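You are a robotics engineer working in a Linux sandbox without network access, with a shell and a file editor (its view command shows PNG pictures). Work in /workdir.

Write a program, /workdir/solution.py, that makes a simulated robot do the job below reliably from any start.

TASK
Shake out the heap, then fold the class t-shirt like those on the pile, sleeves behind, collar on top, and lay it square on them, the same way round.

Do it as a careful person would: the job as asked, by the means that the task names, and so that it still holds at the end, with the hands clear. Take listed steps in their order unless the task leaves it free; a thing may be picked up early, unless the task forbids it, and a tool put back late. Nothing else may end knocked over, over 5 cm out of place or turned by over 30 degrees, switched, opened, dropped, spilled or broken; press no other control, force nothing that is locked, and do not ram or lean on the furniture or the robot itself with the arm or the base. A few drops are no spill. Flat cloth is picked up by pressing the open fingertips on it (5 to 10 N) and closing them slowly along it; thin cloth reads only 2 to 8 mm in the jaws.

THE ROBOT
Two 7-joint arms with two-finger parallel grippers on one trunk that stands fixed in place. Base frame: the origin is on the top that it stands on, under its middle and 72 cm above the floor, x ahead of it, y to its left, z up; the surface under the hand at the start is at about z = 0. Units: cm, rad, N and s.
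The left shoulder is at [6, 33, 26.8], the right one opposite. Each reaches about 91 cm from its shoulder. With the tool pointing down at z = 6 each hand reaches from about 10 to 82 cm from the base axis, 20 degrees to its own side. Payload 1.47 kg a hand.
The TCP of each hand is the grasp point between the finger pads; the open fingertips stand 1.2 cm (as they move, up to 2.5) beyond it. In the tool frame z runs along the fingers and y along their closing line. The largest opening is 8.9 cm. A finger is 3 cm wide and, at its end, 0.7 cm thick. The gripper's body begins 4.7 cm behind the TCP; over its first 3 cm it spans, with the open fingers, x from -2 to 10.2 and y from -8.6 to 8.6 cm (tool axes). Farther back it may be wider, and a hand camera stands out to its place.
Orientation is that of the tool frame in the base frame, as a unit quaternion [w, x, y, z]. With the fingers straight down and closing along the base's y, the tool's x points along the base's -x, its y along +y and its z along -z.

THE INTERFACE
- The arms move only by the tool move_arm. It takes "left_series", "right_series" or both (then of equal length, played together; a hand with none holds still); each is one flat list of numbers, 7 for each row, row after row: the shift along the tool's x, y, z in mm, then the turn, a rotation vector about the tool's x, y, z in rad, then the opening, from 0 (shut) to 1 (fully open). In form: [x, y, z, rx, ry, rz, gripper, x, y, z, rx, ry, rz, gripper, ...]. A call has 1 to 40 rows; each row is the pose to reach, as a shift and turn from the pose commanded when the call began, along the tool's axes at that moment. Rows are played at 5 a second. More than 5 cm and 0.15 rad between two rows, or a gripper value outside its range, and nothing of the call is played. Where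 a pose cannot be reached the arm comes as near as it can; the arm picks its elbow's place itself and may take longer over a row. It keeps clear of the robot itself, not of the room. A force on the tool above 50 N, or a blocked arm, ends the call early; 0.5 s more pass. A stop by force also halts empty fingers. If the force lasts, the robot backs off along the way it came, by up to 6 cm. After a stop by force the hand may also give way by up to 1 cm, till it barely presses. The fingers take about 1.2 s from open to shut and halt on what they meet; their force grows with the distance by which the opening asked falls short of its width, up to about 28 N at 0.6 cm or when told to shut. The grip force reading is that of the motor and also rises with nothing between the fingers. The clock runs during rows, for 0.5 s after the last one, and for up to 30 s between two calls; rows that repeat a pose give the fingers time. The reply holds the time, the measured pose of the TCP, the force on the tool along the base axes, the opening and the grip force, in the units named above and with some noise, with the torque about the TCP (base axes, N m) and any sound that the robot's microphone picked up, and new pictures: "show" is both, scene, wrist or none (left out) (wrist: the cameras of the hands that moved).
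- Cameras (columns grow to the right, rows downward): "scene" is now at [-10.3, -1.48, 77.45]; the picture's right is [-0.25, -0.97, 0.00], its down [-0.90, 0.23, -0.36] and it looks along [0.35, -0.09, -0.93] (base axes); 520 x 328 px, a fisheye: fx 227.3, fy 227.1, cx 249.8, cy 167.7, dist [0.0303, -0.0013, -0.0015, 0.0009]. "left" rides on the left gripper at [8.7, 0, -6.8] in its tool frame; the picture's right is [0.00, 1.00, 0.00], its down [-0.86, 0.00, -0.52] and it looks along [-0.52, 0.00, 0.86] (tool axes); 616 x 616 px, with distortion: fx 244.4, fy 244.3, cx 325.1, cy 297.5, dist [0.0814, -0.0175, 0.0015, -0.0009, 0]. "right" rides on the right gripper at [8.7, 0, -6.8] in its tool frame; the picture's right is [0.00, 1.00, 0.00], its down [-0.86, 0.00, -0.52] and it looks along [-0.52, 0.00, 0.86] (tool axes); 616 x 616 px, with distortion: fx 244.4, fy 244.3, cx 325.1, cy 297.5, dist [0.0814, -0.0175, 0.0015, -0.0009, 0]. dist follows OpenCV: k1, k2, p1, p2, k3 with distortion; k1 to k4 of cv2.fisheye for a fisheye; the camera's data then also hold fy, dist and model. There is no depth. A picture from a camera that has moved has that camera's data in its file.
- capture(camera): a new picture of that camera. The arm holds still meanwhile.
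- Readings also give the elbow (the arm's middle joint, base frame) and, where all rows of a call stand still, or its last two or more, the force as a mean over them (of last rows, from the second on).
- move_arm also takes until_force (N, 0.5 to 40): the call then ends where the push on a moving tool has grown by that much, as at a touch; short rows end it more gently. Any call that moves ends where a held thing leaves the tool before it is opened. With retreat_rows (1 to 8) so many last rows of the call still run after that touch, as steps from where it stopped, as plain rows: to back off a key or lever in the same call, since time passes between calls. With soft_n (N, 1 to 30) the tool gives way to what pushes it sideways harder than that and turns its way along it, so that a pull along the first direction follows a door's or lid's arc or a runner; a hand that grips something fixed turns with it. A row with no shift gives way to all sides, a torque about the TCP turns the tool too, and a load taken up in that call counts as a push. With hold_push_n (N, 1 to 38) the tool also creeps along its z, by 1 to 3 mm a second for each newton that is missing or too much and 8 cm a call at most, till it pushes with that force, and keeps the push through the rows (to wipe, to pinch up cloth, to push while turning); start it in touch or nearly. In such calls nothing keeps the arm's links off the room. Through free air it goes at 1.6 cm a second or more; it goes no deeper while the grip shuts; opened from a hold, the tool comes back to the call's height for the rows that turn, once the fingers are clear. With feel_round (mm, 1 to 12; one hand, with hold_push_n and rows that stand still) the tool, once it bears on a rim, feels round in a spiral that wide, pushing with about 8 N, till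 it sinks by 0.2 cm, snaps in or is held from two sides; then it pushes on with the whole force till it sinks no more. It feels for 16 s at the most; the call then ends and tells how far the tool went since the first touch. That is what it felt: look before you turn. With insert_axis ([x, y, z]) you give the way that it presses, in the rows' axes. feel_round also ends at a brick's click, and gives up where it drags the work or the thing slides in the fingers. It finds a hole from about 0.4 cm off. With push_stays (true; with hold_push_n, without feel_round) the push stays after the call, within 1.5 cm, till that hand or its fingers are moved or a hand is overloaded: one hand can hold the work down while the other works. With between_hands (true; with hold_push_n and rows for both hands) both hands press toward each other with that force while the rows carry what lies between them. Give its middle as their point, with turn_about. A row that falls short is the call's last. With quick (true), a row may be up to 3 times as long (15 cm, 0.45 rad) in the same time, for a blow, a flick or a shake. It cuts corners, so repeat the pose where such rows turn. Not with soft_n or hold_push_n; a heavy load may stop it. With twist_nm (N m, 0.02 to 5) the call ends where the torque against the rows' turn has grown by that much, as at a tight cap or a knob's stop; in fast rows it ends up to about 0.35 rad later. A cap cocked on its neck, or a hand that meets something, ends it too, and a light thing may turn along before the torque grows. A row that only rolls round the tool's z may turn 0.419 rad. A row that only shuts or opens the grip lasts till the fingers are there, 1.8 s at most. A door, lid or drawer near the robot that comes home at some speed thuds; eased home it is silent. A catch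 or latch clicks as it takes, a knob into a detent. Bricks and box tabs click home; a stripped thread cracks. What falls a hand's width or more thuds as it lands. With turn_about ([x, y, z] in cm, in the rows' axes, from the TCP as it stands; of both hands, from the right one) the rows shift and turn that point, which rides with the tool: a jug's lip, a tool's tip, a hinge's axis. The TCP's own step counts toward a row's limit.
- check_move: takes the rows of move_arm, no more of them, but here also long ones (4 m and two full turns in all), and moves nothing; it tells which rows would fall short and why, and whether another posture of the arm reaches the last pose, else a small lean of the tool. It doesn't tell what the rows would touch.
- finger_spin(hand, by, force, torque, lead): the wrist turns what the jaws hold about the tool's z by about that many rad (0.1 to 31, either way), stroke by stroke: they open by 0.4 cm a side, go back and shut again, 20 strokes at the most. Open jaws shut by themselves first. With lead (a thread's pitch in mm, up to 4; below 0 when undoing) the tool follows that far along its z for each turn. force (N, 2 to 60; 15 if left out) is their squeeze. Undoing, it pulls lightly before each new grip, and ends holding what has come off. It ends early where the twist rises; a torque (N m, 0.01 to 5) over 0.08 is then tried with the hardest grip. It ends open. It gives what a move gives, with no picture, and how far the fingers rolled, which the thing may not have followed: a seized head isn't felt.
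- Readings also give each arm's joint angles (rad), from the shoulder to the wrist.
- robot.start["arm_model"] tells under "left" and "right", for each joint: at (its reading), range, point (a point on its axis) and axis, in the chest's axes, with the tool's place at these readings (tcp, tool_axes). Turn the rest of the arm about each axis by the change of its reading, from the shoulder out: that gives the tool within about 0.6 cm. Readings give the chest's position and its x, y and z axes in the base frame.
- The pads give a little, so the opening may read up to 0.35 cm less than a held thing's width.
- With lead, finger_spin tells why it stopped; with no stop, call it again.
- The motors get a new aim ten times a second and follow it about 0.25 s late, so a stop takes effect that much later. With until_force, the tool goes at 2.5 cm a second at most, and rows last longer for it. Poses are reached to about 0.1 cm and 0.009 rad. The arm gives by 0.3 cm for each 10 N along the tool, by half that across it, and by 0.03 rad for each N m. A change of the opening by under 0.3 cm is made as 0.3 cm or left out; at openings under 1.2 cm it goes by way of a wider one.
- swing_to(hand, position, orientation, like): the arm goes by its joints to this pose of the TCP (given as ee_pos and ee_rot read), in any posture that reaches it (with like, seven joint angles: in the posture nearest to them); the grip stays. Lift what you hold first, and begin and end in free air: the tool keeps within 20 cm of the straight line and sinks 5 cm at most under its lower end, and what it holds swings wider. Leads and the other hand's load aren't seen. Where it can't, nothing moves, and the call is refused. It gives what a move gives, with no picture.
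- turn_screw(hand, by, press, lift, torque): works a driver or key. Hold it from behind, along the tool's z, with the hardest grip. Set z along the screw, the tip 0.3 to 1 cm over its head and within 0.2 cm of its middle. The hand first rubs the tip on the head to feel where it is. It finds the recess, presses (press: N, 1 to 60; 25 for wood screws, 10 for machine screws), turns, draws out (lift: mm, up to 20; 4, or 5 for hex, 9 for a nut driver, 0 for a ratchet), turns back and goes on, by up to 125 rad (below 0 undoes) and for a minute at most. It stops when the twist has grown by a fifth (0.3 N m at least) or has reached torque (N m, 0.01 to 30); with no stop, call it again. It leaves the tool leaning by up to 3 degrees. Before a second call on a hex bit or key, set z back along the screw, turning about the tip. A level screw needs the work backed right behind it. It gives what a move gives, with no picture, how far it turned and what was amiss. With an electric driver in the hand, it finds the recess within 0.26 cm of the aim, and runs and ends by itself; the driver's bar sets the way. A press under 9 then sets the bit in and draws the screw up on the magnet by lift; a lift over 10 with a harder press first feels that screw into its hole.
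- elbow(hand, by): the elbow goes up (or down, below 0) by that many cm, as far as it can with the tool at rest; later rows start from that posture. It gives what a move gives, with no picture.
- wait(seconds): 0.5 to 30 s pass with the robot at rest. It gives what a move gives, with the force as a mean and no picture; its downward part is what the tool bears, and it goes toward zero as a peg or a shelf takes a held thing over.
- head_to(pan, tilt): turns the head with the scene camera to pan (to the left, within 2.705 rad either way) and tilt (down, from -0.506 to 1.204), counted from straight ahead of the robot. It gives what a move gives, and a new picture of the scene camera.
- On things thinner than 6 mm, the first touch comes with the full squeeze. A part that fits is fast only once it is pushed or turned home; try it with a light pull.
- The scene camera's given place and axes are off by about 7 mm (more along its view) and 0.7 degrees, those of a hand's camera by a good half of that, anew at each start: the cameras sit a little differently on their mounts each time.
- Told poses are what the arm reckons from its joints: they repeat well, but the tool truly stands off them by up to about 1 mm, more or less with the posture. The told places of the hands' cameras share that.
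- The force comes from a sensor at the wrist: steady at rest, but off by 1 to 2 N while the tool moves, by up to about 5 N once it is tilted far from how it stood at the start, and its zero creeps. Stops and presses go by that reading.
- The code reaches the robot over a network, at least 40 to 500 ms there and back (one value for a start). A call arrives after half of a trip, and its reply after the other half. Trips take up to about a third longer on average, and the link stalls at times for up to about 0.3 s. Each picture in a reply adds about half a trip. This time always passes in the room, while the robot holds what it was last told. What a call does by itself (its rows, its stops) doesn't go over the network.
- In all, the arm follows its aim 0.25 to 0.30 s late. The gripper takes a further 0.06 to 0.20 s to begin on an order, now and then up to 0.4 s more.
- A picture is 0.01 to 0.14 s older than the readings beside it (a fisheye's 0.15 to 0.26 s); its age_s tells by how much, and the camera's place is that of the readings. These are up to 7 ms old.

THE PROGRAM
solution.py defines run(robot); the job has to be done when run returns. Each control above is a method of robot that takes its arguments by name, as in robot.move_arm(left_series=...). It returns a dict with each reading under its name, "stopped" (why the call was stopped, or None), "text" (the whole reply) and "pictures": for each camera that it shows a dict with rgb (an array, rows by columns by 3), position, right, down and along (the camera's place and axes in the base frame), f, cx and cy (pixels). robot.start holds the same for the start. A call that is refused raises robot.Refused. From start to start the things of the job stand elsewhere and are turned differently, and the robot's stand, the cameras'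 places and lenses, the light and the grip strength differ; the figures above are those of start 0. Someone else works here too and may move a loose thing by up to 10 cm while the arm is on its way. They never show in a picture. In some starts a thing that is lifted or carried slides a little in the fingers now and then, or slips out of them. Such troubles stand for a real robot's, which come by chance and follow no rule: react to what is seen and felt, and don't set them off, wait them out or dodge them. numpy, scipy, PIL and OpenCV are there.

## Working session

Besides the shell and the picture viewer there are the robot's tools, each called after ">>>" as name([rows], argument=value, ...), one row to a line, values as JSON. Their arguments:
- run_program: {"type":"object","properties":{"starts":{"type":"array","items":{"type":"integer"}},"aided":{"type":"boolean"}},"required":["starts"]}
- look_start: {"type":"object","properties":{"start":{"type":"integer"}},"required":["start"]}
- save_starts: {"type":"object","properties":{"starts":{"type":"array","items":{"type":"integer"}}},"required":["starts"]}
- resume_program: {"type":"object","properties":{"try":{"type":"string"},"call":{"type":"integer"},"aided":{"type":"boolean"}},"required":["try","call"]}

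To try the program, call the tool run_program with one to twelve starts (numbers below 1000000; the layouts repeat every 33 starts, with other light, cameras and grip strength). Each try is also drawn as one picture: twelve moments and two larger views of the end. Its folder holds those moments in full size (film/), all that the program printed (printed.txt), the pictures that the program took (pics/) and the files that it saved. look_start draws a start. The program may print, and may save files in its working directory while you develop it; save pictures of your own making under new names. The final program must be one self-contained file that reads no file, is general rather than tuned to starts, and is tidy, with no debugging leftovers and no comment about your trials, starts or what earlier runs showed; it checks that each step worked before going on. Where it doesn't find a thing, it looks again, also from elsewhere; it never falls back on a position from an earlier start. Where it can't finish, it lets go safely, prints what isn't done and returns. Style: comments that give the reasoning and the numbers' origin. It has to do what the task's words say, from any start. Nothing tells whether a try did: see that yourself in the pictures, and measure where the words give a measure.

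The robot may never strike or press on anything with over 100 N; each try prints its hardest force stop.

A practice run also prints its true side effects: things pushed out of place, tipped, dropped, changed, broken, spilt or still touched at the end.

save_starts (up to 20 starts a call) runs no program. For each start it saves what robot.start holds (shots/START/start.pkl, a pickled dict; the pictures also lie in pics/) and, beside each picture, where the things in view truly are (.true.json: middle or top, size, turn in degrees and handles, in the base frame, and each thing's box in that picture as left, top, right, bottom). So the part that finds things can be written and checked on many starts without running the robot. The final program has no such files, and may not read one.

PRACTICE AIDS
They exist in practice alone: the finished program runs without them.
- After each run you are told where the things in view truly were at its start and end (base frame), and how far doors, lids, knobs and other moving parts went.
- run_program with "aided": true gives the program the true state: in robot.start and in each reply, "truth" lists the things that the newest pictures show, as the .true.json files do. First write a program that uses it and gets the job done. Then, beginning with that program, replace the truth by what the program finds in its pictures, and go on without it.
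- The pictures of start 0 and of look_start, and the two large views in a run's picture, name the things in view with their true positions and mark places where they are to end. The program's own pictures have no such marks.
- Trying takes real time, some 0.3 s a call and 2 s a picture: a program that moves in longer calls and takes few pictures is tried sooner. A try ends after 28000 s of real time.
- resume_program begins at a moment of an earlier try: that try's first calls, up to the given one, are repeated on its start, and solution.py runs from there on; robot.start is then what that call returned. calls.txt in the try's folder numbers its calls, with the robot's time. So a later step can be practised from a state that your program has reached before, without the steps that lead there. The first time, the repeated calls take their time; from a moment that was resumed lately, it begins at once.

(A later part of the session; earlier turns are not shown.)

```bash
cd /workdir; cat src/c_room.py src/d_hands.py
```

```text
# ---------------------------------------------------------------- the robot's bulk

# From the arm model: shoulder to elbow, elbow to wrist, and the wrist's place from the TCP.
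UPPER_ARM, FOREARM, WRIST_ABOVE, WRIST_INWARD = 29.8, 35.1, 24.7, 7.6
# Balls (ahead on the camera's side, sideways, up, radius) that cover fingers, body, camera and flange.
HAND_BALLS = np.array([[0, 0, 1, 2.6], [0, 4.6, 7.5, 3.4], [0, -4.6, 7.5, 3.4], [7.5, 0, 7.5, 3.6],
                       [0, 3, 13, 4.2], [0, -3, 13, 4.2], [5, 0, 12, 3.4], [0, 0, 19, 5.0], [0, 0, WRIST_ABOVE, 5.2]])
# The head stands on a post, a bar along x some 10 cm up, and a thin mast that leans back.
MAST_BALLS = np.array([[0, 0, 3, 4.8]] + [[x, 0, 9.5, 3.3] for x in (-8.5, -4, 0, 4.6)]
                      + [[-1 - 0.22 * (z - 11.5), 0, z, 2.4] for z in range(14, 72, 4)] + [[-16, 0, 79, 9]])


def elbow_up(hand, p):
    """The upper arm's slope and the elbow's inner angle, with the elbow up and the fingers down at p."""
    run = np.linalg.norm(p[..., :2] - SHOULDER[hand][:2], axis=-1) - WRIST_INWARD
    rise = p[..., 2] + WRIST_ABOVE - SHOULDER[hand][2]
    span = np.hypot(run, rise) + 1e-9
    bend = np.arccos(np.clip((UPPER_ARM ** 2 + span ** 2 - FOREARM ** 2) / (2 * UPPER_ARM * span), -1, 1))
    inner = np.arccos(np.clip((UPPER_ARM ** 2 + FOREARM ** 2 - span ** 2) / (2 * UPPER_ARM * FOREARM), -1, 1))
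    return np.arctan2(rise, run) + bend, inner


def upright_joints(hand, pose):
    """The joint angles with the whole arm in one upright plane; the constants are the links' cranks."""
    slope, inner = elbow_up(hand, pose.p)
    shoulder, elbow, angle = np.pi / 2 - slope - 0.177, np.pi - inner + 0.4, bearing(hand, pose.p)
    joints = [-SIDES[hand] * angle, shoulder, 0, elbow, 0, np.pi - elbow - shoulder, SIDES[hand] * (pose.turn - angle)]
    return [float(joint) for joint in joints]


def arm_balls(hand, p, turn, lean=(0.0, 0.0)):
    """Balls over an arm with its elbow up and its TCP at p; p, turn and lean may be arrays."""
    p, shoulder = np.asarray(p, float), SHOULDER[hand]
    turn = np.broadcast_to(turn, p.shape[:-1])
    ahead = at_height(along(turn), 0)[..., None, :]
    aside = at_height(left_of(along(turn)), 0)[..., None, :]
    offsets = ahead * HAND_BALLS[:, :1] + aside * HAND_BALLS[:, 1:2] + UP * HAND_BALLS[:, 2:3]
    if np.any(lean):
        way, tilt = at_height(unit(lean), 0)[..., None, :], np.linalg.norm(lean, axis=-1)[..., None, None]
        out, up = np.sum(offsets * way, -1, keepdims=True), offsets[..., 2:]
        offsets = offsets + (np.cos(tilt) - 1) * (way * out + UP * up) + np.sin(tilt) * (UP * out - way * up)
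    on_hand = p[..., None, :] + offsets
    flange = on_hand[..., -1, :]
    outward = at_height(along(bearing(hand, flange)), 0)
    wrist = flange - outward * WRIST_INWARD
    slope = elbow_up(hand, flange - WRIST_ABOVE * UP)[0][..., None]
    elbow = shoulder + UPPER_ARM * (outward * np.cos(slope) + UP * np.sin(slope))
    links = [wrist + (elbow - wrist) * t for t in (0, 0.25, 0.5, 0.75, 1)]
    links += [elbow + (shoulder - elbow) * t for t in (0.33, 0.67, 1)]
    links += [np.broadcast_to(at_height(shoulder, z), p.shape) for z in (17, 9, 2)]
    radii = np.concatenate([HAND_BALLS[:, 3], [5.5, 5.5, 6, 6, 7, 7, 8, 8, 6.5, 6.5, 6.5]])
    middles = np.concatenate([on_hand, np.stack(links, -2)], -2)
    return np.concatenate([middles, np.broadcast_to(radii[:, None], middles.shape[:-1] + (1,))], -1)


def gap(balls, others):
    """The least distance between two sets of balls."""
    a, b = balls[..., :, None, :].astype(np.float32), others[..., None, :, :].astype(np.float32)
    return (np.linalg.norm(a[..., :3] - b[..., :3], axis=-1) - a[..., 3] - b[..., 3]).min((-1, -2))


def reach_left(hand, p):
    """How far p lies inside the space that the hand reaches with its fingers down."""
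    p = np.asarray(p, float)
    radius = np.linalg.norm(p[..., :2] - SHOULDER[hand][:2], axis=-1)
    span = np.hypot(radius - WRIST_INWARD, p[..., 2] + WRIST_ABOVE - SHOULDER[hand][2])
    inward = -SIDES[hand] * bearing(hand, p)
    # The wrist keeps 2.5 cm short of a stretched arm; near its own base the elbow folds no further;
    # the first joint ends at 3.05 rad, and the arm gets behind the robot on the mast's side only.
    return np.minimum.reduce([UPPER_ARM + FOREARM - 2.5 - span, radius - np.interp(p[..., 2], [2, 15], [18, 15]),
                              (2.95 - inward) * radius, (1.6 + inward) * radius])


# ---------------------------------------------------------------- the table

def is_cloth(colours):
    """The shirts are teal, with far less red than green; wood, robot and print have more."""
    return colours[..., 0] < -0.25


class Table:
    """The table's top as a rectangle, and which of its sides have something higher beside them."""

    OVERHANG = 3.0  # a counter's slab may stand out over the table by about 2 cm

    def __init__(self, views):
        """views: (picture of the head camera, balls of the robot as it stood)."""
        grid = Grid((0, 0), 110, 1.0)
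        points = at_height(grid.xy, 0)
        # The robot stands on the table, so the strips beside its mast show the table's colour.
        sample = (np.abs(grid.xy[..., 0]) < 12) & (np.abs(np.abs(grid.xy[..., 1]) - 15) < 6)
        wood, shown, bright = (np.zeros(sample.shape) for _ in range(3))
        for pic, balls in views:
            colours, seen = log_colours(pic, points)
            seen &= ~behind(pic["position"], points, balls) & ~ndimage.binary_dilation(is_cloth(colours), iterations=3)
            if np.count_nonzero(sample & seen) < 30:
                continue
            off = colours - np.median(colours[sample & seen], 0)
            wood += seen & np.all(np.abs(off) < [0.07, 0.1, 0.45], -1)
            bright += seen & (off[..., 2] > -0.2)
            shown += seen
        known = shown > 0
        labels, _ = ndimage.label(ndimage.binary_opening(wood > 0.4 * shown, np.ones((3, 3))))
        places, is_top = grid.xy[known], (np.isin(labels, labels[sample]) & (labels > 0))[known]
        angle = max(np.arange(0, np.pi / 2, 0.05), key=lambda a: self.fit(places[::5], is_top[::5], a)[0])
        angle = max(angle + np.arange(-0.04, 0.045, 0.008), key=lambda a: self.fit(places, is_top, a)[0])
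        self.normals = along(angle + np.arange(4) * np.pi / 2)
        self.limits = self.fit(places, is_top, angle)[1]
        self.walls = []
        beyond = places @ self.normals.T - self.limits
        for side in range(4):
            abreast, out = np.delete(beyond, side, 1).max(1) < -3, beyond[:, side]
            # Floor and cupboard fronts are dark. A higher top is bright, and from the head it
            # appears some 15 cm farther out than it stands.
            band = abreast & (out > 12) & (out < 30)
            if band.any() and np.mean(bright[known][band] > 0) > 0.7:
                self.walls.append(side)
                # Only a narrow dark gap parts it from the table, and its colour may be much the same.
                for back in np.arange(-10, 0, 0.5):
                    strip = abreast & (np.abs(out - back) < 0.5)
                    if np.count_nonzero(strip) > 15 and is_top[strip].mean() < 0.55:
                        self.limits[side] += back
                        break

    @staticmethod
    def fit(places, is_top, angle):
        """The sides, one after the other, go where they take in most table and least else."""
        out = places @ along(angle + np.arange(4) * np.pi / 2).T
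        votes, limits = np.where(is_top, 1.0, -1.0), np.full(4, 28.0)
        for side in list(range(4)) * 2:
            inside = np.all(np.delete(out - limits, side, 1) < 0, 1)
            sums = np.cumsum(np.histogram(out[inside, side], np.arange(0, 150, 0.5), weights=votes[inside])[0])
            limits[side] = 0.5 * (np.argmax(sums) + 1)
        return votes[np.all(out < limits, 1)].sum(), limits

    def inside(self, xy):
        """Distance to the nearest edge, below zero off the table."""
        return (self.limits - np.asarray(xy)[..., :2] @ self.normals.T).min(-1)

    def from_walls(self, xy):
        distances = self.limits - self.OVERHANG - np.asarray(xy)[..., :2] @ self.normals.T
        return distances[..., self.walls].min(-1, initial=99.0)


# ---------------------------------------------------------------- finding room

class Frame:
    """A place and heading on the table, or arrays of them; local points are (ahead, to the left, up)."""

    def __init__(self, origin, angle):
        self.origin, self.angle = np.asarray(origin, float)[..., :2], np.asarray(angle, float)

    def __getitem__(self, which):
        return Frame(self.origin[which], self.angle[which])

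    def place(self, local):
        local = np.asarray(local, float)
        spread = (...,) + (None,) * (local.ndim - 1) + (slice(None),)
        ahead = along(self.angle)[spread]
        xy = self.origin[spread] + ahead * local[..., :1] + left_of(ahead) * local[..., 1:2]
        return xy if local.shape[-1] == 2 else at_height(xy, local[..., 2])

    def local(self, xy):
        off, ahead = np.asarray(xy, float)[..., :2] - self.origin, along(self.angle)
        return np.stack([off @ ahead, off @ left_of(ahead)], -1)


class Room:
    """Margins in cm: above zero, a hand or a piece of cloth has room where it is to go."""

    def __init__(self, table):
        self.table, self.pile = table, None

    def for_arm(self, hand, turn, balls):
        radius, bottom = balls[..., 3], balls[..., 2] - balls[..., 3]
        # Over a wall the edge is free from 22 cm up; farther in, things may stand up to 42 cm.
        wall = self.table.from_walls(balls) - radius + np.interp(bottom, [20, 24, 34, 40, 44], [0, 10, 15, 16, 60])
        on_hand = balls[..., :len(HAND_BALLS), :]
        p = on_hand[..., -1, :3] - WRIST_ABOVE * UP
        return np.minimum.reduce([wall[..., :-4].min(-1), gap(balls[..., :-4, :], MAST_BALLS),
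                                  gap(on_hand, balls[..., -4:, :]) + 1, reach_left(hand, p),
                                  (2.85 - np.abs(turn - bearing(hand, p))) * 20])  # the last joint's range

    def for_arms(self, ways, turns, leans=None):
        """ways, turns, leans: {hand: array}, of equal length."""
        balls = {h: arm_balls(h, ways[h], turns[h], leans[h] if leans else 0) for h in ways}
        margins = [self.for_arm(h, turns[h], balls[h]) for h in ways]
        if len(ways) == 2:
            margins.append(gap(balls["left"], balls["right"]))
        else:
            (hand,) = ways
            margins.append(gap(balls[hand], np.array([[*SHOULDER[OTHER[hand]][:2], z, 9] for z in (5, 17, 29)])))
        return np.minimum.reduce(margins)

    def for_hanging(self, xy):
        """Cloth keeps off the walls, the robot's feet and the pile."""
        from_foot = np.hypot(xy[..., 0] - np.clip(xy[..., 0], -7.5, 3.5), xy[..., 1]) - 4.5
        margins = [self.table.from_walls(xy) + Table.OVERHANG - 1,
                   np.minimum(from_foot, 4 * from_foot)]  # the foot is narrow, but cloth cannot pass through it
        margins += [np.linalg.norm(xy - SHOULDER[h][:2], axis=-1) - 7 for h in HANDS]
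        if self.pile is not None:
            margins.append(np.linalg.norm(xy - self.pile, axis=-1) - 16)
        return np.minimum.reduce(margins)

    def for_cloth(self, xy):
        """Lying cloth must also be on the table."""
        return np.minimum(self.for_hanging(xy), self.table.inside(xy) + 1)

    def for_stage(self, frames, options):
        """The best margin among options, each {hand: (local way, heading of the camera in the frame)}."""
        margins = []
        for option in options:
            ways = {h: frames.place(way) for h, (way, _) in option.items()}
            turns = {}
            for h, (_, turn) in option.items():
                facing = bearing(h, ways[h]).mean(-1, keepdims=True)
                turns[h] = facing + wrap(frames.angle[..., None] + turn - facing)
            margins.append(self.for_arms(ways, turns).min(-1))
        return np.array(margins)

    def best_frame(self, cloth, stages, middle, within, enough=3.0, cost=None):
        """Where a piece of work has most room: cloth's local outline and the stages of the hands."""
        def rate(frames):
            penalty = cost(frames) if cost else np.zeros(len(frames.angle))
            margin = np.minimum(self.for_cloth(frames.place(cloth)).min(-1) + 1, enough)
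            for options in stages:
                keep = np.argsort(penalty - margin, kind="stable")[:1500]
                keep = keep[margin[keep] > margin.max() - 8]
                frames, penalty = frames[keep], penalty[keep]
                margin = np.minimum(margin[keep], self.for_stage(frames, options).max(0))
            order = np.argsort(penalty - margin, kind="stable")
            return frames[order], margin[order]

        def spread(middles, angles, shifts, turns):
            off = np.stack(np.meshgrid(shifts, shifts, turns, indexing="ij"), -1).reshape(-1, 3)
            angles = (angles[:, None] + off[:, 2]).ravel()
            return Frame((middles[:, None] + off[:, :2]).reshape(-1, 2) - Frame((0, 0), angles).place(heart), angles)

        heart = np.mean(cloth, 0)
        frames, _ = rate(spread(np.array([middle[:2]], float), np.zeros(1),
                                np.arange(-within, within + 1, 4.0), np.arange(0, 2 * np.pi, np.pi / 12)))
        frames, margin = rate(spread(frames[:8].place(heart), frames.angle[:8], [-1.4, 0, 1.4], [-0.1, -0.05, 0, 0.05, 0.1]))
        return frames[0], float(margin[0])


# ---------------------------------------------------------------- the hands at work

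TOUCH = 2.8  # height of the TCP over what the nearly shut fingertips rest on
PINCH_SPAN = 3.0
QUARTERS = np.arange(4) * np.pi / 2


class Setback(Exception):
    """A step has not worked; the job goes on from what is then seen."""


class Hands(Arms):
    def __init__(self, robot):
        super().__init__(robot)
        self.room, self.holding = None, set()

    def balls(self, hand):
        pose = self.pose(hand)
        return arm_balls(hand, pose.p, pose.turn, pose.lean)

    def move(self, **arguments):
        """Like go, and makes sure that the hands arrived and still hold what they held."""
        went = self.go(**arguments)
        self.check_grips()
        if not went and "until_force" not in arguments:
            raise Setback(self.now["stopped"])
        for hand in HANDS if went else ():
            goal = arguments.get(hand)
            goal = goal[-1] if isinstance(goal, list) else goal
            if goal and "until_force" not in arguments and np.linalg.norm(self.measured(hand)[0] - goal.p) > 2:
                raise Setback(f"the {hand} hand fell short of where it was sent")

    def check_grips(self):
        lost = {h for h in self.holding if self.width(h) < 0.08}  # one layer reads 0.2 cm
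        self.holding -= lost
        if lost:
            raise Setback(f"the cloth is not in the {' and '.join(sorted(lost))} hand")

    def margin(self, poses, finer=1):
        """poses: {hand: list of Pose}, played together; each step between them is tried at finer places."""
        def fill(values):
            values = np.array(values)
            steps = np.linspace(values[:-1], values[1:], finer, endpoint=False, axis=1)
            return np.concatenate([steps.reshape(-1, *values.shape[1:]), values[-1:]])

        return self.room.for_arms(*({h: fill([getattr(q, part) for q in way]) for h, way in poses.items()}
                                    for part in ("p", "turn", "lean")))

    def facing(self, hand, p, turn):
        """The heading as the wrist would take it at p."""
        return bearing(hand, p) + wrap(turn - bearing(hand, p))

    def choose(self, options, costs=None, enough=2.5):
        """Of options, each {hand: list of Pose}, the one with room that rolls the wrists least, and its room."""
        now = {h: self.pose(h) for h in HANDS}
        rooms, scores = [], []
        for option in options:
            count = len(next(iter(option.values())))
            margins = np.minimum(self.margin({**{h: [now[h]] * count for h in self.holding}, **option}, 3), enough)
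            rooms.append(margins.min())
            scores.append(margins.min() + margins.mean() - 0.2 * sum(abs(w[0].turn - now[h].turn) for h, w in option.items()))
        best = np.argmax(np.subtract(scores, costs or 0))
        return options[best], rooms[best]

    def parked(self, hand):
        """Folded up beside its own shoulder, on the side where the hand is now."""
        angle = SIDES[hand] * (0.2 if abs(bearing(hand, self.pose(hand).p)) < np.pi / 2 else -2.8)
        return Pose(at_height(SHOULDER[hand][:2] + 24 * along(angle), 46), angle, opening=PINCH_SPAN)

    @staticmethod
    def route(hand, start, goal, height, level=0.0, tucked=None):
        """Corners of a way up to height, across at level and down, as (bearing, radius, z, roll, opening)."""
        def polar(pose):
            angle = bearing(hand, pose.p)
            return np.array([angle, np.linalg.norm(pose.p[:2] - SHOULDER[hand][:2]), pose.p[2],
                             pose.turn - angle, pose.opening])

        keys = np.array([polar(start)] * 4 + [polar(goal)] * 4)
        keys[1:7, 2] = np.maximum(keys[1:7, 2], height)
        keys[3:5, 2] = np.maximum(keys[3:5, 2], level)
        if tucked:  # so the hand passes between its own pedestal and the mast
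            keys[2:6, 1], keys[2:6, 2] = tucked, np.maximum(keys[2:6, 2], 32)
        # The farther out, the lower the hand must be held.
        highest = 2 + np.sqrt(np.maximum(60 ** 2 - (keys[1:7, 1] - WRIST_INWARD) ** 2, 150))
        keys[1:7, 2] = np.minimum(keys[1:7, 2], highest)
        return keys

    @staticmethod
    def rows_through(routes):
        rows = {h: [] for h in routes}
        for leg in range(7):
            steps = [k[leg + 1] - k[leg] for k in routes.values()]
            radius = max(k[leg:leg + 2, 1].max() for k in routes.values())
            count = max(max(np.linalg.norm([s[0] * radius, s[1], s[2]]) / 5, abs(s[0] + s[3]) / 0.3,
                            abs(s[0]) / 0.25, abs(s[3]) / 0.35) for s in steps)
            count = int(np.ceil(count - 0.02))
            for (h, keys), step in zip(routes.items(), steps):
                for k in range(count):
                    angle, r, z, roll, opening = keys[leg] + step * (k + 1) / count
                    rows[h].append(Pose(at_height(SHOULDER[h][:2] + r * along(angle), z), angle + roll, opening=opening))
        return rows

    def ways_to(self, goals, height):
        """Rows of both hands, the most direct first: low or high, wide or tucked in, together or in turn."""
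        now = {h: self.pose(h) for h in HANDS}
        tucks = [dict.fromkeys(hands, radius) for radius in (21.0, 17.5) for hands in (HANDS[:1], HANDS[1:], HANDS)]
        for level, tucked in [(0, {}), (24, {})] + [(z, tuck) for z in (32, 44) for tuck in [{}] + tucks]:
            routes = {h: self.route(h, now[h], goals[h], height, level, tucked.get(h)) for h in goals}
            for order in [[tuple(goals)]] + ([[(h,), (OTHER[h],)] for h in HANDS] if len(goals) == 2 else []):
                rows = {h: [now[h]] for h in HANDS}
                for group in order:
                    part = self.rows_through({h: routes[h] for h in group})
                    for h in HANDS:
                        rows[h] += part.get(h, rows[h][-1:] * len(part[group[0]]))
                yield rows

    def travel(self, height=10.0, **goals):
        """Takes hands to poses by a way that has room; an empty hand with nothing to do is parked."""
        for idle in set(HANDS) - set(goals) - self.holding:
            if np.linalg.norm(self.parked(idle).p - self.pose(idle).p) > 1:
                goals[idle] = self.parked(idle)
        if not goals:
            return
        best, room = None, -np.inf
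        for rows in self.ways_to(goals, height):
            margins = self.margin(rows)
            if margins.min() > room + 0.3:
                best, room = rows, margins.min()
            if room > min(margins[0], margins[-1], 2.0) - 0.5:  # no way has more room than its ends
                break
        else:
            if room < -1.5:
                raise Setback("there is no room for the hands to pass")
        self.follow({h: best[h] + [goals[h]] for h in goals})

    def follow(self, rows):
        """Plays rows from the second on, and sets the arms upright after each 0.9 rad round their bases."""
        rounds = np.max([np.cumsum(np.abs(np.diff([bearing(h, q.p) for q in way]))) for h, way in rows.items()], 0)
        high = np.flatnonzero(np.min([[q.p[2] for q in way] for way in rows.values()], 0) > 9.5)
        stops = {*(np.flatnonzero(np.diff(rounds // 0.9)) + 1), len(rounds)}
        if len(high) and high[-1] > 0 and rounds[-1] % 0.9 > 0.4:
            stops.add(high[-1])
        first = 0
        for stop in sorted(stops):
            went = self.play({h: way[first + 1:stop + 1] for h, way in rows.items()}, quick=True)
            self.check_grips()
            if not went or any(np.linalg.norm(self.measured(h)[0] - way[stop].p) > 2 for h, way in rows.items()):
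                raise Setback(self.now["stopped"] or "a hand fell short of where it was sent")
            self.straighten(*rows)
            first = stop

    def straighten(self, *hands):
        """Rows turn the third joint along with the first, till the elbow lies on its side; a swing undoes that."""
        for hand in hands:
            pose = self.pose(hand)
            if abs(self.now[hand + "_joint angles"][2]) > 0.25 and pose.p[2] > 9:
                try:
                    self.call("swing_to", hand=hand, position=self.now[hand + "_ee_pos"],
                              orientation=self.now[hand + "_ee_rot"], like=upright_joints(hand, pose))
                except self.robot.Refused:
                    pass

    def pinch(self, poses, span=PINCH_SPAN, inward=None):
        """Presses the open fingertips on the cloth with 7 N and closes them slowly along it.

        A hand that comes up empty tries once more, wider and a little toward the place inward.
        """
        for last in (False, True):
            self.travel(**{h: q.but(p=q.p + 0.3 * UP, opening=span) for h, q in poses.items()})
            openings = [span, span] + list(np.arange(span - 0.7, 0.8, -0.7)) + [0.0]
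            self.play({h: [self.pose(h).but(opening=o) for o in openings] for h in poses}, hold_push_n=7)
            self.holding |= set(poses)
            empty = [h for h in poses if self.width(h) < 0.08]
            if last or not empty or inward is None:
                break
            self.let_go(*empty, rise=6.0)
            poses, span = {h: poses[h].shifted(1.5 * at_height(unit(inward - poses[h].p[:2]), 0)) for h in empty}, span + 1
        self.check_grips()

    def let_go(self, *hands, rise=9.0, span=PINCH_SPAN):
        ways = {}
        for hand in hands:
            pose = self.pose(hand).but(opening=span)
            ways[hand] = [pose, pose.but(p=pose.p + rise * UP, lean=(0.0, 0.0))]
        self.holding -= set(hands)
        if ways:
            self.move(**ways)

    def shake(self, direction):
        """Three jerks of 7 cm to each side, each with a drop of 4 cm."""
        off = [s * 7 * at_height(direction, 0) - dip * UP for s, dip in ((1, 0), (-1, 4), (1, 0), (-1, 4), (1, 0))]
        rows = {h: [self.pose(h).shifted(o) for o in off] + [self.pose(h)] * 2 for h in self.holding}
        self.play(rows, quick=True)
        self.check_grips()
```

```bash
cd /workdir; cat src/e_eyes.py src/f_open.py src/g_lay.py
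```

```text
# ---------------------------------------------------------------- looking about

class Pile:
    """The top of the pile; its frame lies in the middle and heads toward the collar."""

    def __init__(self, frame, length, width, height):
        self.frame, self.length, self.width, self.height = frame, length, width, height

    def balls(self):
        spots = [(a * (self.length / 2 - 3), b * (self.width / 2 - 3), self.height / 2)
                 for a in np.linspace(-1, 1, 4) for b in np.linspace(-1, 1, 4)]
        return np.c_[self.frame.place(spots), np.full(len(spots), self.height / 2 + 2.5)]


class Eyes(Hands):
    def __init__(self, robot):
        super().__init__(robot)
        self.pile = None

    def in_the_way(self, *hands):
        """The mast below the head, the arms' pedestals and these arms, with 1.5 cm for the model's error."""
        arms = [self.balls(h)[0 if h in hands else -3:] + [0, 0, 0, 1.5] for h in HANDS]
        return np.concatenate(arms + [MAST_BALLS[MAST_BALLS[:, 2] < 58]])

    def look_round(self):
        """Three pictures with the head bent down as far as it goes cover the whole table."""
        pans = (2.2, 0.0, -2.2) if self.now["head pan, tilt"][0] > 0 else (-2.2, 0.0, 2.2)
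        pictures = {pan: self.call("head_to", pan=pan, tilt=1.2)["pictures"]["scene"] for pan in pans}
        return [(pictures[pan], self.in_the_way(*HANDS)) for pan in (0.0, -2.2, 2.2)]

    def cloth_on_table(self, sights):
        """The points of every piece of cloth that the head's pictures show on the table."""
        view = View(sights, (0, 0), height=3.0, half=84.0, cell=0.5)
        return [view.grid.xy[piece] for piece in view.pieces(self.room.table.inside(view.grid.xy) > -4)]

    def viewpoint(self, points, hands, level=0.0):
        """The hand, and its pose, whose camera shows most of points; and the share that it shows."""
        points, middle, best = at_height(points, level), points.mean(0), (-np.inf, None, None, 0.0)
        shifts = np.r_[[[0, 0]], 7 * along(QUARTERS), 14 * along(QUARTERS + np.pi / 4), 21 * along(QUARTERS)]
        places = np.array([[*(middle + shift - 3 * along(turn)), z + level, turn]
                           for shift in shifts for z in (26, 36) for turn in np.arange(8) * np.pi / 4])
        eyes = places[:, :3] + at_height(8.7 * along(places[:, 3]), 6.8)
        rays = points - eyes[:, None]
        ahead = np.sum(rays[..., :2] * along(places[:, 3])[:, None], -1) / -rays[..., 2]
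        aside = np.sum(rays[..., :2] * left_of(along(places[:, 3]))[:, None], -1) / -rays[..., 2]
        in_field = (ahead < 0.34) & (ahead > -0.66) & (np.abs(aside) < 0.9)  # tangents of the field above the fingers
        slant = np.hypot(ahead, aside).mean(1)
        blocks = self.in_the_way(*self.holding)
        for hand in hands:
            now = self.pose(hand)
            ways, turns = {hand: places[:, :3]}, {hand: self.facing(hand, places[:, :3], places[:, 3])}
            for other in self.holding - {hand}:
                pose = self.pose(other)
                ways[other], turns[other] = np.tile(pose.p, (len(places), 1)), np.full(len(places), pose.turn)
            cost = (0.15 * slant + 0.002 * places[:, 2] + 0.01 * np.abs(turns[hand] - now.turn)
                    + 0.0005 * np.linalg.norm(places[:, :3] - now.p, axis=1))
            usable = np.flatnonzero(self.room.for_arms(ways, turns) > 1.5)
            for k in usable[np.argsort(cost[usable] - in_field[usable].mean(1))][:25]:
                share = np.mean(in_field[k] & ~behind(eyes[k], points, blocks))
                if share - cost[k] > best[0]:
                    best = (share - cost[k], hand, Pose(places[k, :3], turns[hand][k], opening=PINCH_SPAN), share)
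        return best[1:]

    def photograph(self, hand, pose):
        self.travel(**{hand: pose})
        return self.picture(hand)

    def look(self, expected, level=0.5, whole=True, needed=True):
        """The shirt from above, near the expected points, as a View with its mask and points."""
        sights, wanted, middle = [], expected, expected.mean(0)
        for _ in range(3):
            hand, pose, share = self.viewpoint(wanted, [h for h in HANDS if h not in self.holding])
            if share < 0.3 and (sights or not hand):
                break
            pic = self.photograph(hand, pose)
            sights.append((pic, np.concatenate([self.in_the_way(OTHER[hand]), self.pile.balls()])))
            view = View(sights, middle, level, half=40.0)
            pieces = view.pieces(self.room.table.inside(view.grid.xy) > -8)
            if not pieces and not needed:
                return None
            if not pieces:
                raise Setback("the shirt is not where it was expected")
            nearness = np.exp(-np.sum((view.grid.xy - middle) ** 2, -1) / 400)
            view.mask = max(pieces, key=lambda piece: nearness[piece].sum())
            view.points = view.grid.xy[view.mask]
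            # Where the cloth runs out of the picture, another one is taken.
            beyond = (ndimage.distance_transform_edt(~view.mask) < 3) & ~view.seen
            if not whole or view.area(beyond) < 2:
                break
            wanted = view.grid.xy[(ndimage.distance_transform_edt(~beyond) < 16) & ~view.seen][::40]
        if not sights:
            raise Setback("no hand can be brought over the shirt")
        return view

    def measure_pile(self, points):
        """Two pictures a hand's width apart: the top lies at the height where they agree."""
        for _ in range(3):
            middle = points.mean(0)
            ring = middle + 14 * along(np.arange(12) * np.pi / 6)
            hand, pose, _ = self.viewpoint(ring, HANDS, level=3.0)
            if not hand:
                return None
            first = self.photograph(hand, pose)
            steps = [pose.shifted(at_height(9 * along(a), 0)) for a in pose.turn + QUARTERS[1::2]]
            second = self.photograph(hand, self.choose([{hand: [step]} for step in steps])[0][hand][0])
            spots = Grid(middle, 7.0, 0.2).xy

            def agreement(z):
                a, b = (log_colours(pic, at_height(spots, z))[0].reshape(-1, 3) for pic in (first, second))
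                return np.corrcoef((a - a.mean(0)).ravel(), (b - b.mean(0)).ravel())[0, 1]

            height = max(np.arange(1, 16, 0.1), key=agreement)
            view = View([(first, ())], middle, height)
            pieces = view.pieces()
            if not pieces:
                return None
            mask = min(pieces, key=lambda piece: np.linalg.norm(view.grid.xy[piece].mean(0) - middle))
            points = view.grid.xy[mask]
            centre, angle, length, width = box(points)
            picture = view.orange() & mask
            if np.linalg.norm(centre - middle) < 5 and view.seen[ndimage.binary_dilation(mask, iterations=2)].all():
                if view.area(hull(mask)) < 0.88 * length * width or view.area(picture) < 8:
                    return None
                # The print is on the chest, so it lies toward the fold and away from the collar.
                if (view.grid.xy[picture].mean(0) - centre) @ along(angle) > 0:
                    angle += np.pi
                return Pile(Frame(centre, wrap(angle)), length, width, height)
        return None


# ---------------------------------------------------------------- opening the shirt out

# Ways as (ahead, height) in a frame: what hangs is laid down behind hands that sink as fast as they advance.
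DRAW = np.array([(-2.0, 50.0), (30.0, 15.0)])  # 50 cm: from a sleeve's tip to the far corner of the hem
DROP = np.array([(-2.0, 42.0), (32.0, 5.0)])  # a shirt taken just anywhere hangs 25 to 45 cm
SPREAD = np.array([(-2.0, 39.0), (28.0, 4.5)])  # 36 cm: from the sleeves' tips down to the hem
SPAN, HEM = 41.0, 27.0  # between pinches at the sleeves' tips, and at the hem's corners
INSET = 1.6  # a pinch lies this far inside the cloth's edge


def patch(back, front, half):
    """Points over a rectangle in a frame."""
    return np.array([(a, b) for a in np.linspace(back, front, 7) for b in np.linspace(-half, half, 7)])


def beside(way, aside):
    return np.array([(ahead, aside, z) for ahead, z in way])


def pair(way, half, side, turns):
    """A stage of both hands abreast, the left one on the given side; turns count from facing each other."""
    return [{h: (beside(way, s * side * half), turn - s * side * np.pi / 2) for (h, s), turn in zip(SIDES.items(), both)}
            for both in turns]


IN_OR_OUT = [(a, b) for a in (0, np.pi) for b in (0, np.pi)]
ANY_WAY = [(a, b) for a in QUARTERS for b in QUARTERS]


class Opener(Eyes):
    def find_zone(self):
        """The middle of the widest free part of the table that both hands can work on."""
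        grid = Grid((0, 0), 70, 2.0)
        free = self.room.for_cloth(grid.xy) > 0
        for hand in HANDS:
            p = at_height(grid.xy, 10)
            turn = bearing(hand, p)
            free &= self.room.for_arms({hand: p}, {hand: turn}) > -5
        return grid.xy[np.unravel_index(np.argmax(ndimage.distance_transform_edt(free)), free.shape)]

    def plan_opening(self):
        self.zone = self.find_zone()
        plans = []
        for side in (1, -1):
            stages = [pair(np.linspace(*SPREAD, 3), SPAN / 2, side, [(0, 0), (np.pi / 2, -np.pi / 2), (-np.pi / 2, np.pi / 2)]),
                      pair([(0, TOUCH)], HEM / 2, side, IN_OR_OUT)]
            cloth = np.r_[patch(-3, 14, 15), patch(14, 30, 22)]
            plans.append((*self.room.best_frame(cloth, stages, self.zone, 20, enough=4.0), side))
        frame, _, side = max(plans, key=lambda plan: plan[1])
        self.spreading = frame, side
        self.drawing = {}
        for hand, s in SIDES.items():
            # Best drawn toward the side where the hand will be when the shirt is spread.
            toward = frame.angle + s * side * np.pi / 2
            stages = [[{hand: (beside(np.linspace(*DRAW, 3), 0), turn)} for turn in QUARTERS],
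                      [{hand: (beside(DRAW[[1, 1]], 0), turn), OTHER[hand]: (beside([(-6, TOUCH), (1, TOUCH)], 0), other)}
                       for turn in QUARTERS[::2] for other in QUARTERS[1::2]]]
            self.drawing[hand] = self.room.best_frame(patch(-9, 32, 8), stages, self.zone, 20, enough=4.0,
                                                      cost=lambda frames: np.abs(wrap(frames.angle - toward)))[0]

    def grips(self, hand, tip, outward, inset=INSET):
        """Poses that pinch a corner, each with a cost: the jaws take it best closing along the way out."""
        p = at_height(tip - inset * outward, TOUCH)
        turns = heading(outward) + np.arange(8) * np.pi / 4
        return [(Pose(p, self.facing(hand, p, turn)), 1.2 * np.cos(turn - heading(outward)) ** 2) for turn in turns]

    def take_corner(self, corners, inward, inset=INSET, span=PINCH_SPAN):
        """Pinches one of the corners, the first if there is room, with a free hand; returns that hand."""
        options, costs = [], []
        for hand in sorted(set(HANDS) - self.holding):
            for rank, (tip, outward) in enumerate(corners):
                for pose, cost in self.grips(hand, tip, outward, inset):
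                    options.append({hand: [pose]})
                    costs.append(cost + 1.5 * rank)
        option, room = self.choose(options, costs)
        if room < -1:
            raise Setback("no hand has room at the shirt's corner")
        ((hand, (pose,)),) = option.items()
        self.pinch({hand: pose}, span, inward)
        return hand

    def take_corners(self, corners, inward):
        """Pinches a corner with each hand at once; False where there is no room for that."""
        options, costs = [], []
        for left, left_cost in self.grips("left", *corners["left"]):
            for right, right_cost in self.grips("right", *corners["right"]):
                options.append({"left": [left], "right": [right]})
                costs.append(left_cost + right_cost)
        option, room = self.choose(options, costs)
        if room > 0:
            self.pinch({h: way[0] for h, way in option.items()}, inward=inward)
        return room > 0

    def draw_out(self, hand, way):
        """Shakes the hanging shirt and lays it out lengthwise, so that what hung lowest lies farthest back."""
        frame = self.drawing[hand]
        places = frame.place(beside(np.linspace(*way, 4), 0))
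        turns = [self.facing(hand, places.mean(0), frame.angle + turn) for turn in np.arange(8) * np.pi / 4]
        # With its camera away from the far end, the hand leaves most room for the other one.
        costs = [0.5 * (1 - np.cos(turn - frame.angle)) for turn in turns]
        poses = self.choose([{hand: [Pose(p, turn) for p in places]} for turn in turns], costs)[0][hand]
        self.travel(height=DRAW[0, 1] + 6, **{hand: poses[0].but(p=at_height(places[0], DRAW[0, 1] + 2))})
        self.shake(along(frame.angle))
        self.move(**{hand: poses})

    def take_diagonal(self, view):
        """What hangs lowest is a true corner; hung by that, the lowest is the corner diagonally across."""
        angle = box(view.points)[1]
        ends = [corner(view.points, along(angle + turn)) for turn in QUARTERS[[0, 2, 1, 3]]]
        hand = self.take_corner(ends, view.points.mean(0), inset=2.5, span=4.0)
        self.draw_out(hand, DROP)
        for _ in range(3):
            frame, held = self.drawing[hand], self.pose(hand)
            if held.p[2] > DROP[1, 1] + 2:
                self.move(**{hand: held.but(p=frame.place([DROP[1, 0], 0, DROP[1, 1]]))})
            self.let_go(hand)
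            view = self.look(frame.place(patch(0, 34, 10)))
            hand = self.take_corner([farthest(view.points, frame.place([60, 0]))], view.points.mean(0))
            self.draw_out(hand, DRAW)
            frame = self.drawing[hand]
            view = self.look(frame.place(patch(-12, 14, 9)), whole=False, needed=False)
            if view and frame.local(view.points)[:, 0].min() < 3:
                points = view.points[frame.local(view.points)[:, 0] < 15]
                self.take_corner([farthest(points, frame.place([40, 0]))], points.mean(0))
                return
        raise Setback("the shirt does not hang out to its full length")

    @staticmethod
    def swing(start, goal):
        """Poses of two hands with cloth between them: they rise first, and their distance changes evenly."""
        spans = [(poses["left"].p - poses["right"].p)[:2] for poses in (start, goal)]
        ways = {h: [] for h in HANDS}
        for risen, t in ((0.5, 0), (0.8, 0.25), (1, 0.5), (1, 0.75), (1, 1)):
            angle = heading(spans[0]) + t * wrap(heading(spans[1]) - heading(spans[0]))
            half = np.interp(t, [0, 1], np.linalg.norm(spans, axis=1)) / 2
            poses = {h: start[h].toward(goal[h], t) for h in HANDS}
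            middle = (poses["left"].p + poses["right"].p)[:2] / 2
            for h, s in SIDES.items():
                z = start[h].toward(goal[h], risen).p[2]
                ways[h].append(poses[h].but(p=at_height(middle + s * half * along(angle), z)))
        return ways

    def abreast(self, frame, side, half, ahead, z, turns):
        return {h: Pose(frame.place([ahead, s * side * half, z]), turns[h]) for h, s in SIDES.items()}

    def spread(self):
        """Stretches the shirt between the hands, shakes it and lays it down; returns where they let go."""
        frame, side = self.spreading
        now = {h: self.pose(h) for h in HANDS}
        apart = min(np.linalg.norm((now["left"].p - now["right"].p)[:2]), SPAN - 7)
        options = []
        for both in ANY_WAY:
            turns = {h: self.facing(h, frame.place([12, s * side * SPAN / 2]), frame.angle + turn)
                     for (h, s), turn in zip(SIDES.items(), both)}
            ways = self.swing(now, self.abreast(frame, side, apart / 2, SPREAD[0, 0] + 4, SPREAD[0, 1] + 4, turns))
            for ahead, z in SPREAD:
                for h, pose in self.abreast(frame, side, SPAN / 2, ahead, z, turns).items():
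                    ways[h].append(pose)
            options.append(ways)
        costs = [0.3 * sum(abs(ways[h][-1].turn - now[h].turn) for h in HANDS) for ways in options]
        ways, room = self.choose(options, costs)
        if room < -2:
            raise Setback("there is no room to lift the shirt with both hands")
        turns = {h: ways[h][-1].turn for h in HANDS}
        self.move(**{h: ways[h][:-2] for h in HANDS})
        # A pull of 4 N tells that the cloth is taut, and is well below what tears it out of a pinch.
        self.move(**self.abreast(frame, side, SPAN / 2, SPREAD[0, 0] + 4, SPREAD[0, 1] + 4, turns), until_force=4)
        half = np.linalg.norm(self.pose("left").p - self.pose("right").p) / 2 - 1.5 * bool(self.now["stopped"])
        self.move(**self.abreast(frame, side, half, SPREAD[0, 0] + 4, SPREAD[0, 1] + 4, turns))
        self.shake(along(frame.angle))
        lay = [self.abreast(frame, side, half, ahead, z, turns) for ahead, z in SPREAD]
        self.move(**{h: [poses[h] for poses in lay] for h in HANDS})
        self.let_go(*HANDS)
        return {h: lay[-1][h].p[:2] for h in HANDS}

    @staticmethod
    def find_hem(points):
        """A straight edge of the hem's length with square corners, as a frame toward the collar and that length."""
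        found = []
        for angle in np.arange(24) * np.pi / 12:
            corners = [corner(points, along(angle + s * 0.75 * np.pi))[0] for s in (1, -1)]
            edge = Frame(np.mean(corners, 0), heading(corners[0] - corners[1]) - np.pi / 2)
            local, length = edge.local(points), np.linalg.norm(corners[0] - corners[1])
            if not HEM - 3 < length < HEM + 7 or local[:, 0].max() < 16:
                continue
            outline = [local[np.abs(local[:, 1] - b) < 1, 0].min(initial=9) for b in np.linspace(-0.42, 0.42, 9) * length]
            sides = [(s * local[np.abs(local[:, 0] - a) < 1, 1]).max(initial=0) - length / 2 for a in (3, 6, 9) for s in (1, -1)]
            if np.abs(outline).max() < 3 and np.abs(sides).max() < 4.5:
                found.append((np.abs(outline).mean() + np.abs(sides).mean() + 0.2 * abs(length - HEM - 3.5), edge, length))
        return min(found, key=lambda hem: hem[0])[1:] if found else None

    def open_out(self, view):
        """From any heap to a shirt whose hem lies straight; returns the view of it."""
        self.take_diagonal(view)
        frame, _ = self.spreading
        for _ in range(3):
            held = self.spread()
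            view = self.look(frame.place(patch(-5, 30, 21)))
            if self.find_hem(view.points):
                return view
            # Held by a sleeve and the far corner of the hem, the shirt trails its other sleeve,
            # which lies nearer to the hem's corner: so the far end and that tip are the two sleeves.
            tip, middle = corner(view.points, -along(frame.angle)), view.points.mean(0)
            hand = max(held, key=lambda h: np.linalg.norm(held[h] - tip[0]))
            near = view.points[np.linalg.norm(view.points - held[hand], axis=1) < 6]
            if not len(near) or not self.take_corners({hand: farthest(near, middle), OTHER[hand]: tip}, middle):
                self.take_diagonal(view)
        raise Setback("the hem does not come out straight")


# ---------------------------------------------------------------- laying it flat

class Layer(Opener):
    def survey(self):
        """Draws the arms in, then finds the table and the pile; returns the points of the heap."""
        self.play(self.rows_through({h: self.route(h, self.pose(h), self.parked(h), 46) for h in HANDS}), quick=True)
        self.straighten(*HANDS)
        sights = self.look_round()
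        self.room = Room(Table(sights))
        pieces = self.cloth_on_table(sights)
        pieces.sort(key=lambda points: -len(points) / np.prod(box(points)[2:]))
        for k, points in enumerate(pieces):
            self.pile = self.measure_pile(points)
            if self.pile:
                self.room.pile = self.pile.frame.origin
                return max(pieces[:k] + pieces[k + 1:], key=len)
        raise Setback("no pile")

    def lay_by_hem(self, view, hem, plans, face_up):
        """Lifts the shirt by the corners of its hem, shakes it and lays it down on its print."""
        edge, length = hem
        half = length / 2 - 1.9
        options, sides = [], []
        for side in (1, -1):
            # The face that lay below comes to look back from the hem; the face that looks ahead is laid below.
            laid = side if face_up else -side
            frame, way = plans[laid]
            for quarters in IN_OR_OUT:
                for rolls in [(0, 0)] + [(a, b) for a in (-1, 0, 1) for b in (-1, 0, 1) if a or b][:0]:
                    turns, ends = {}, {}
                    for (h, s), turn in zip(SIDES.items(), quarters):
                        turns[h] = self.facing(h, edge.place([INSET, s * side * half]), edge.angle + turn - s * side * np.pi / 2)
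                        ends[h] = turns[h] + wrap(frame.angle - edge.angle + np.pi * (side != laid))
                    start = self.abreast(edge, side, half, INSET, TOUCH, turns)
                    ways = self.swing(start, self.abreast(frame, laid, half, *way[0], ends))
                    for ahead, z in way[1:]:
                        for h, pose in self.abreast(frame, laid, half, ahead, z, ends).items():
                            ways[h].append(pose)
                    options.append({h: [start[h]] + ways[h] for h in HANDS})
                    sides.append(laid)
        ways, room = self.choose(options)
        if room < -3.5:
            raise Setback("there is no room to lift the shirt by its hem")
        frame, way = plans[sides[[option is ways for option in options].index(True)]]
        self.pinch({h: ways[h][0] for h in HANDS}, inward=edge.place([15, 0]))
        self.move(**{h: ways[h][1:1 - len(way)] for h in HANDS})
        self.straighten(*HANDS)
        self.shake(along(frame.angle))
        self.move(**{h: ways[h][1 - len(way):] for h in HANDS})
        return frame
```

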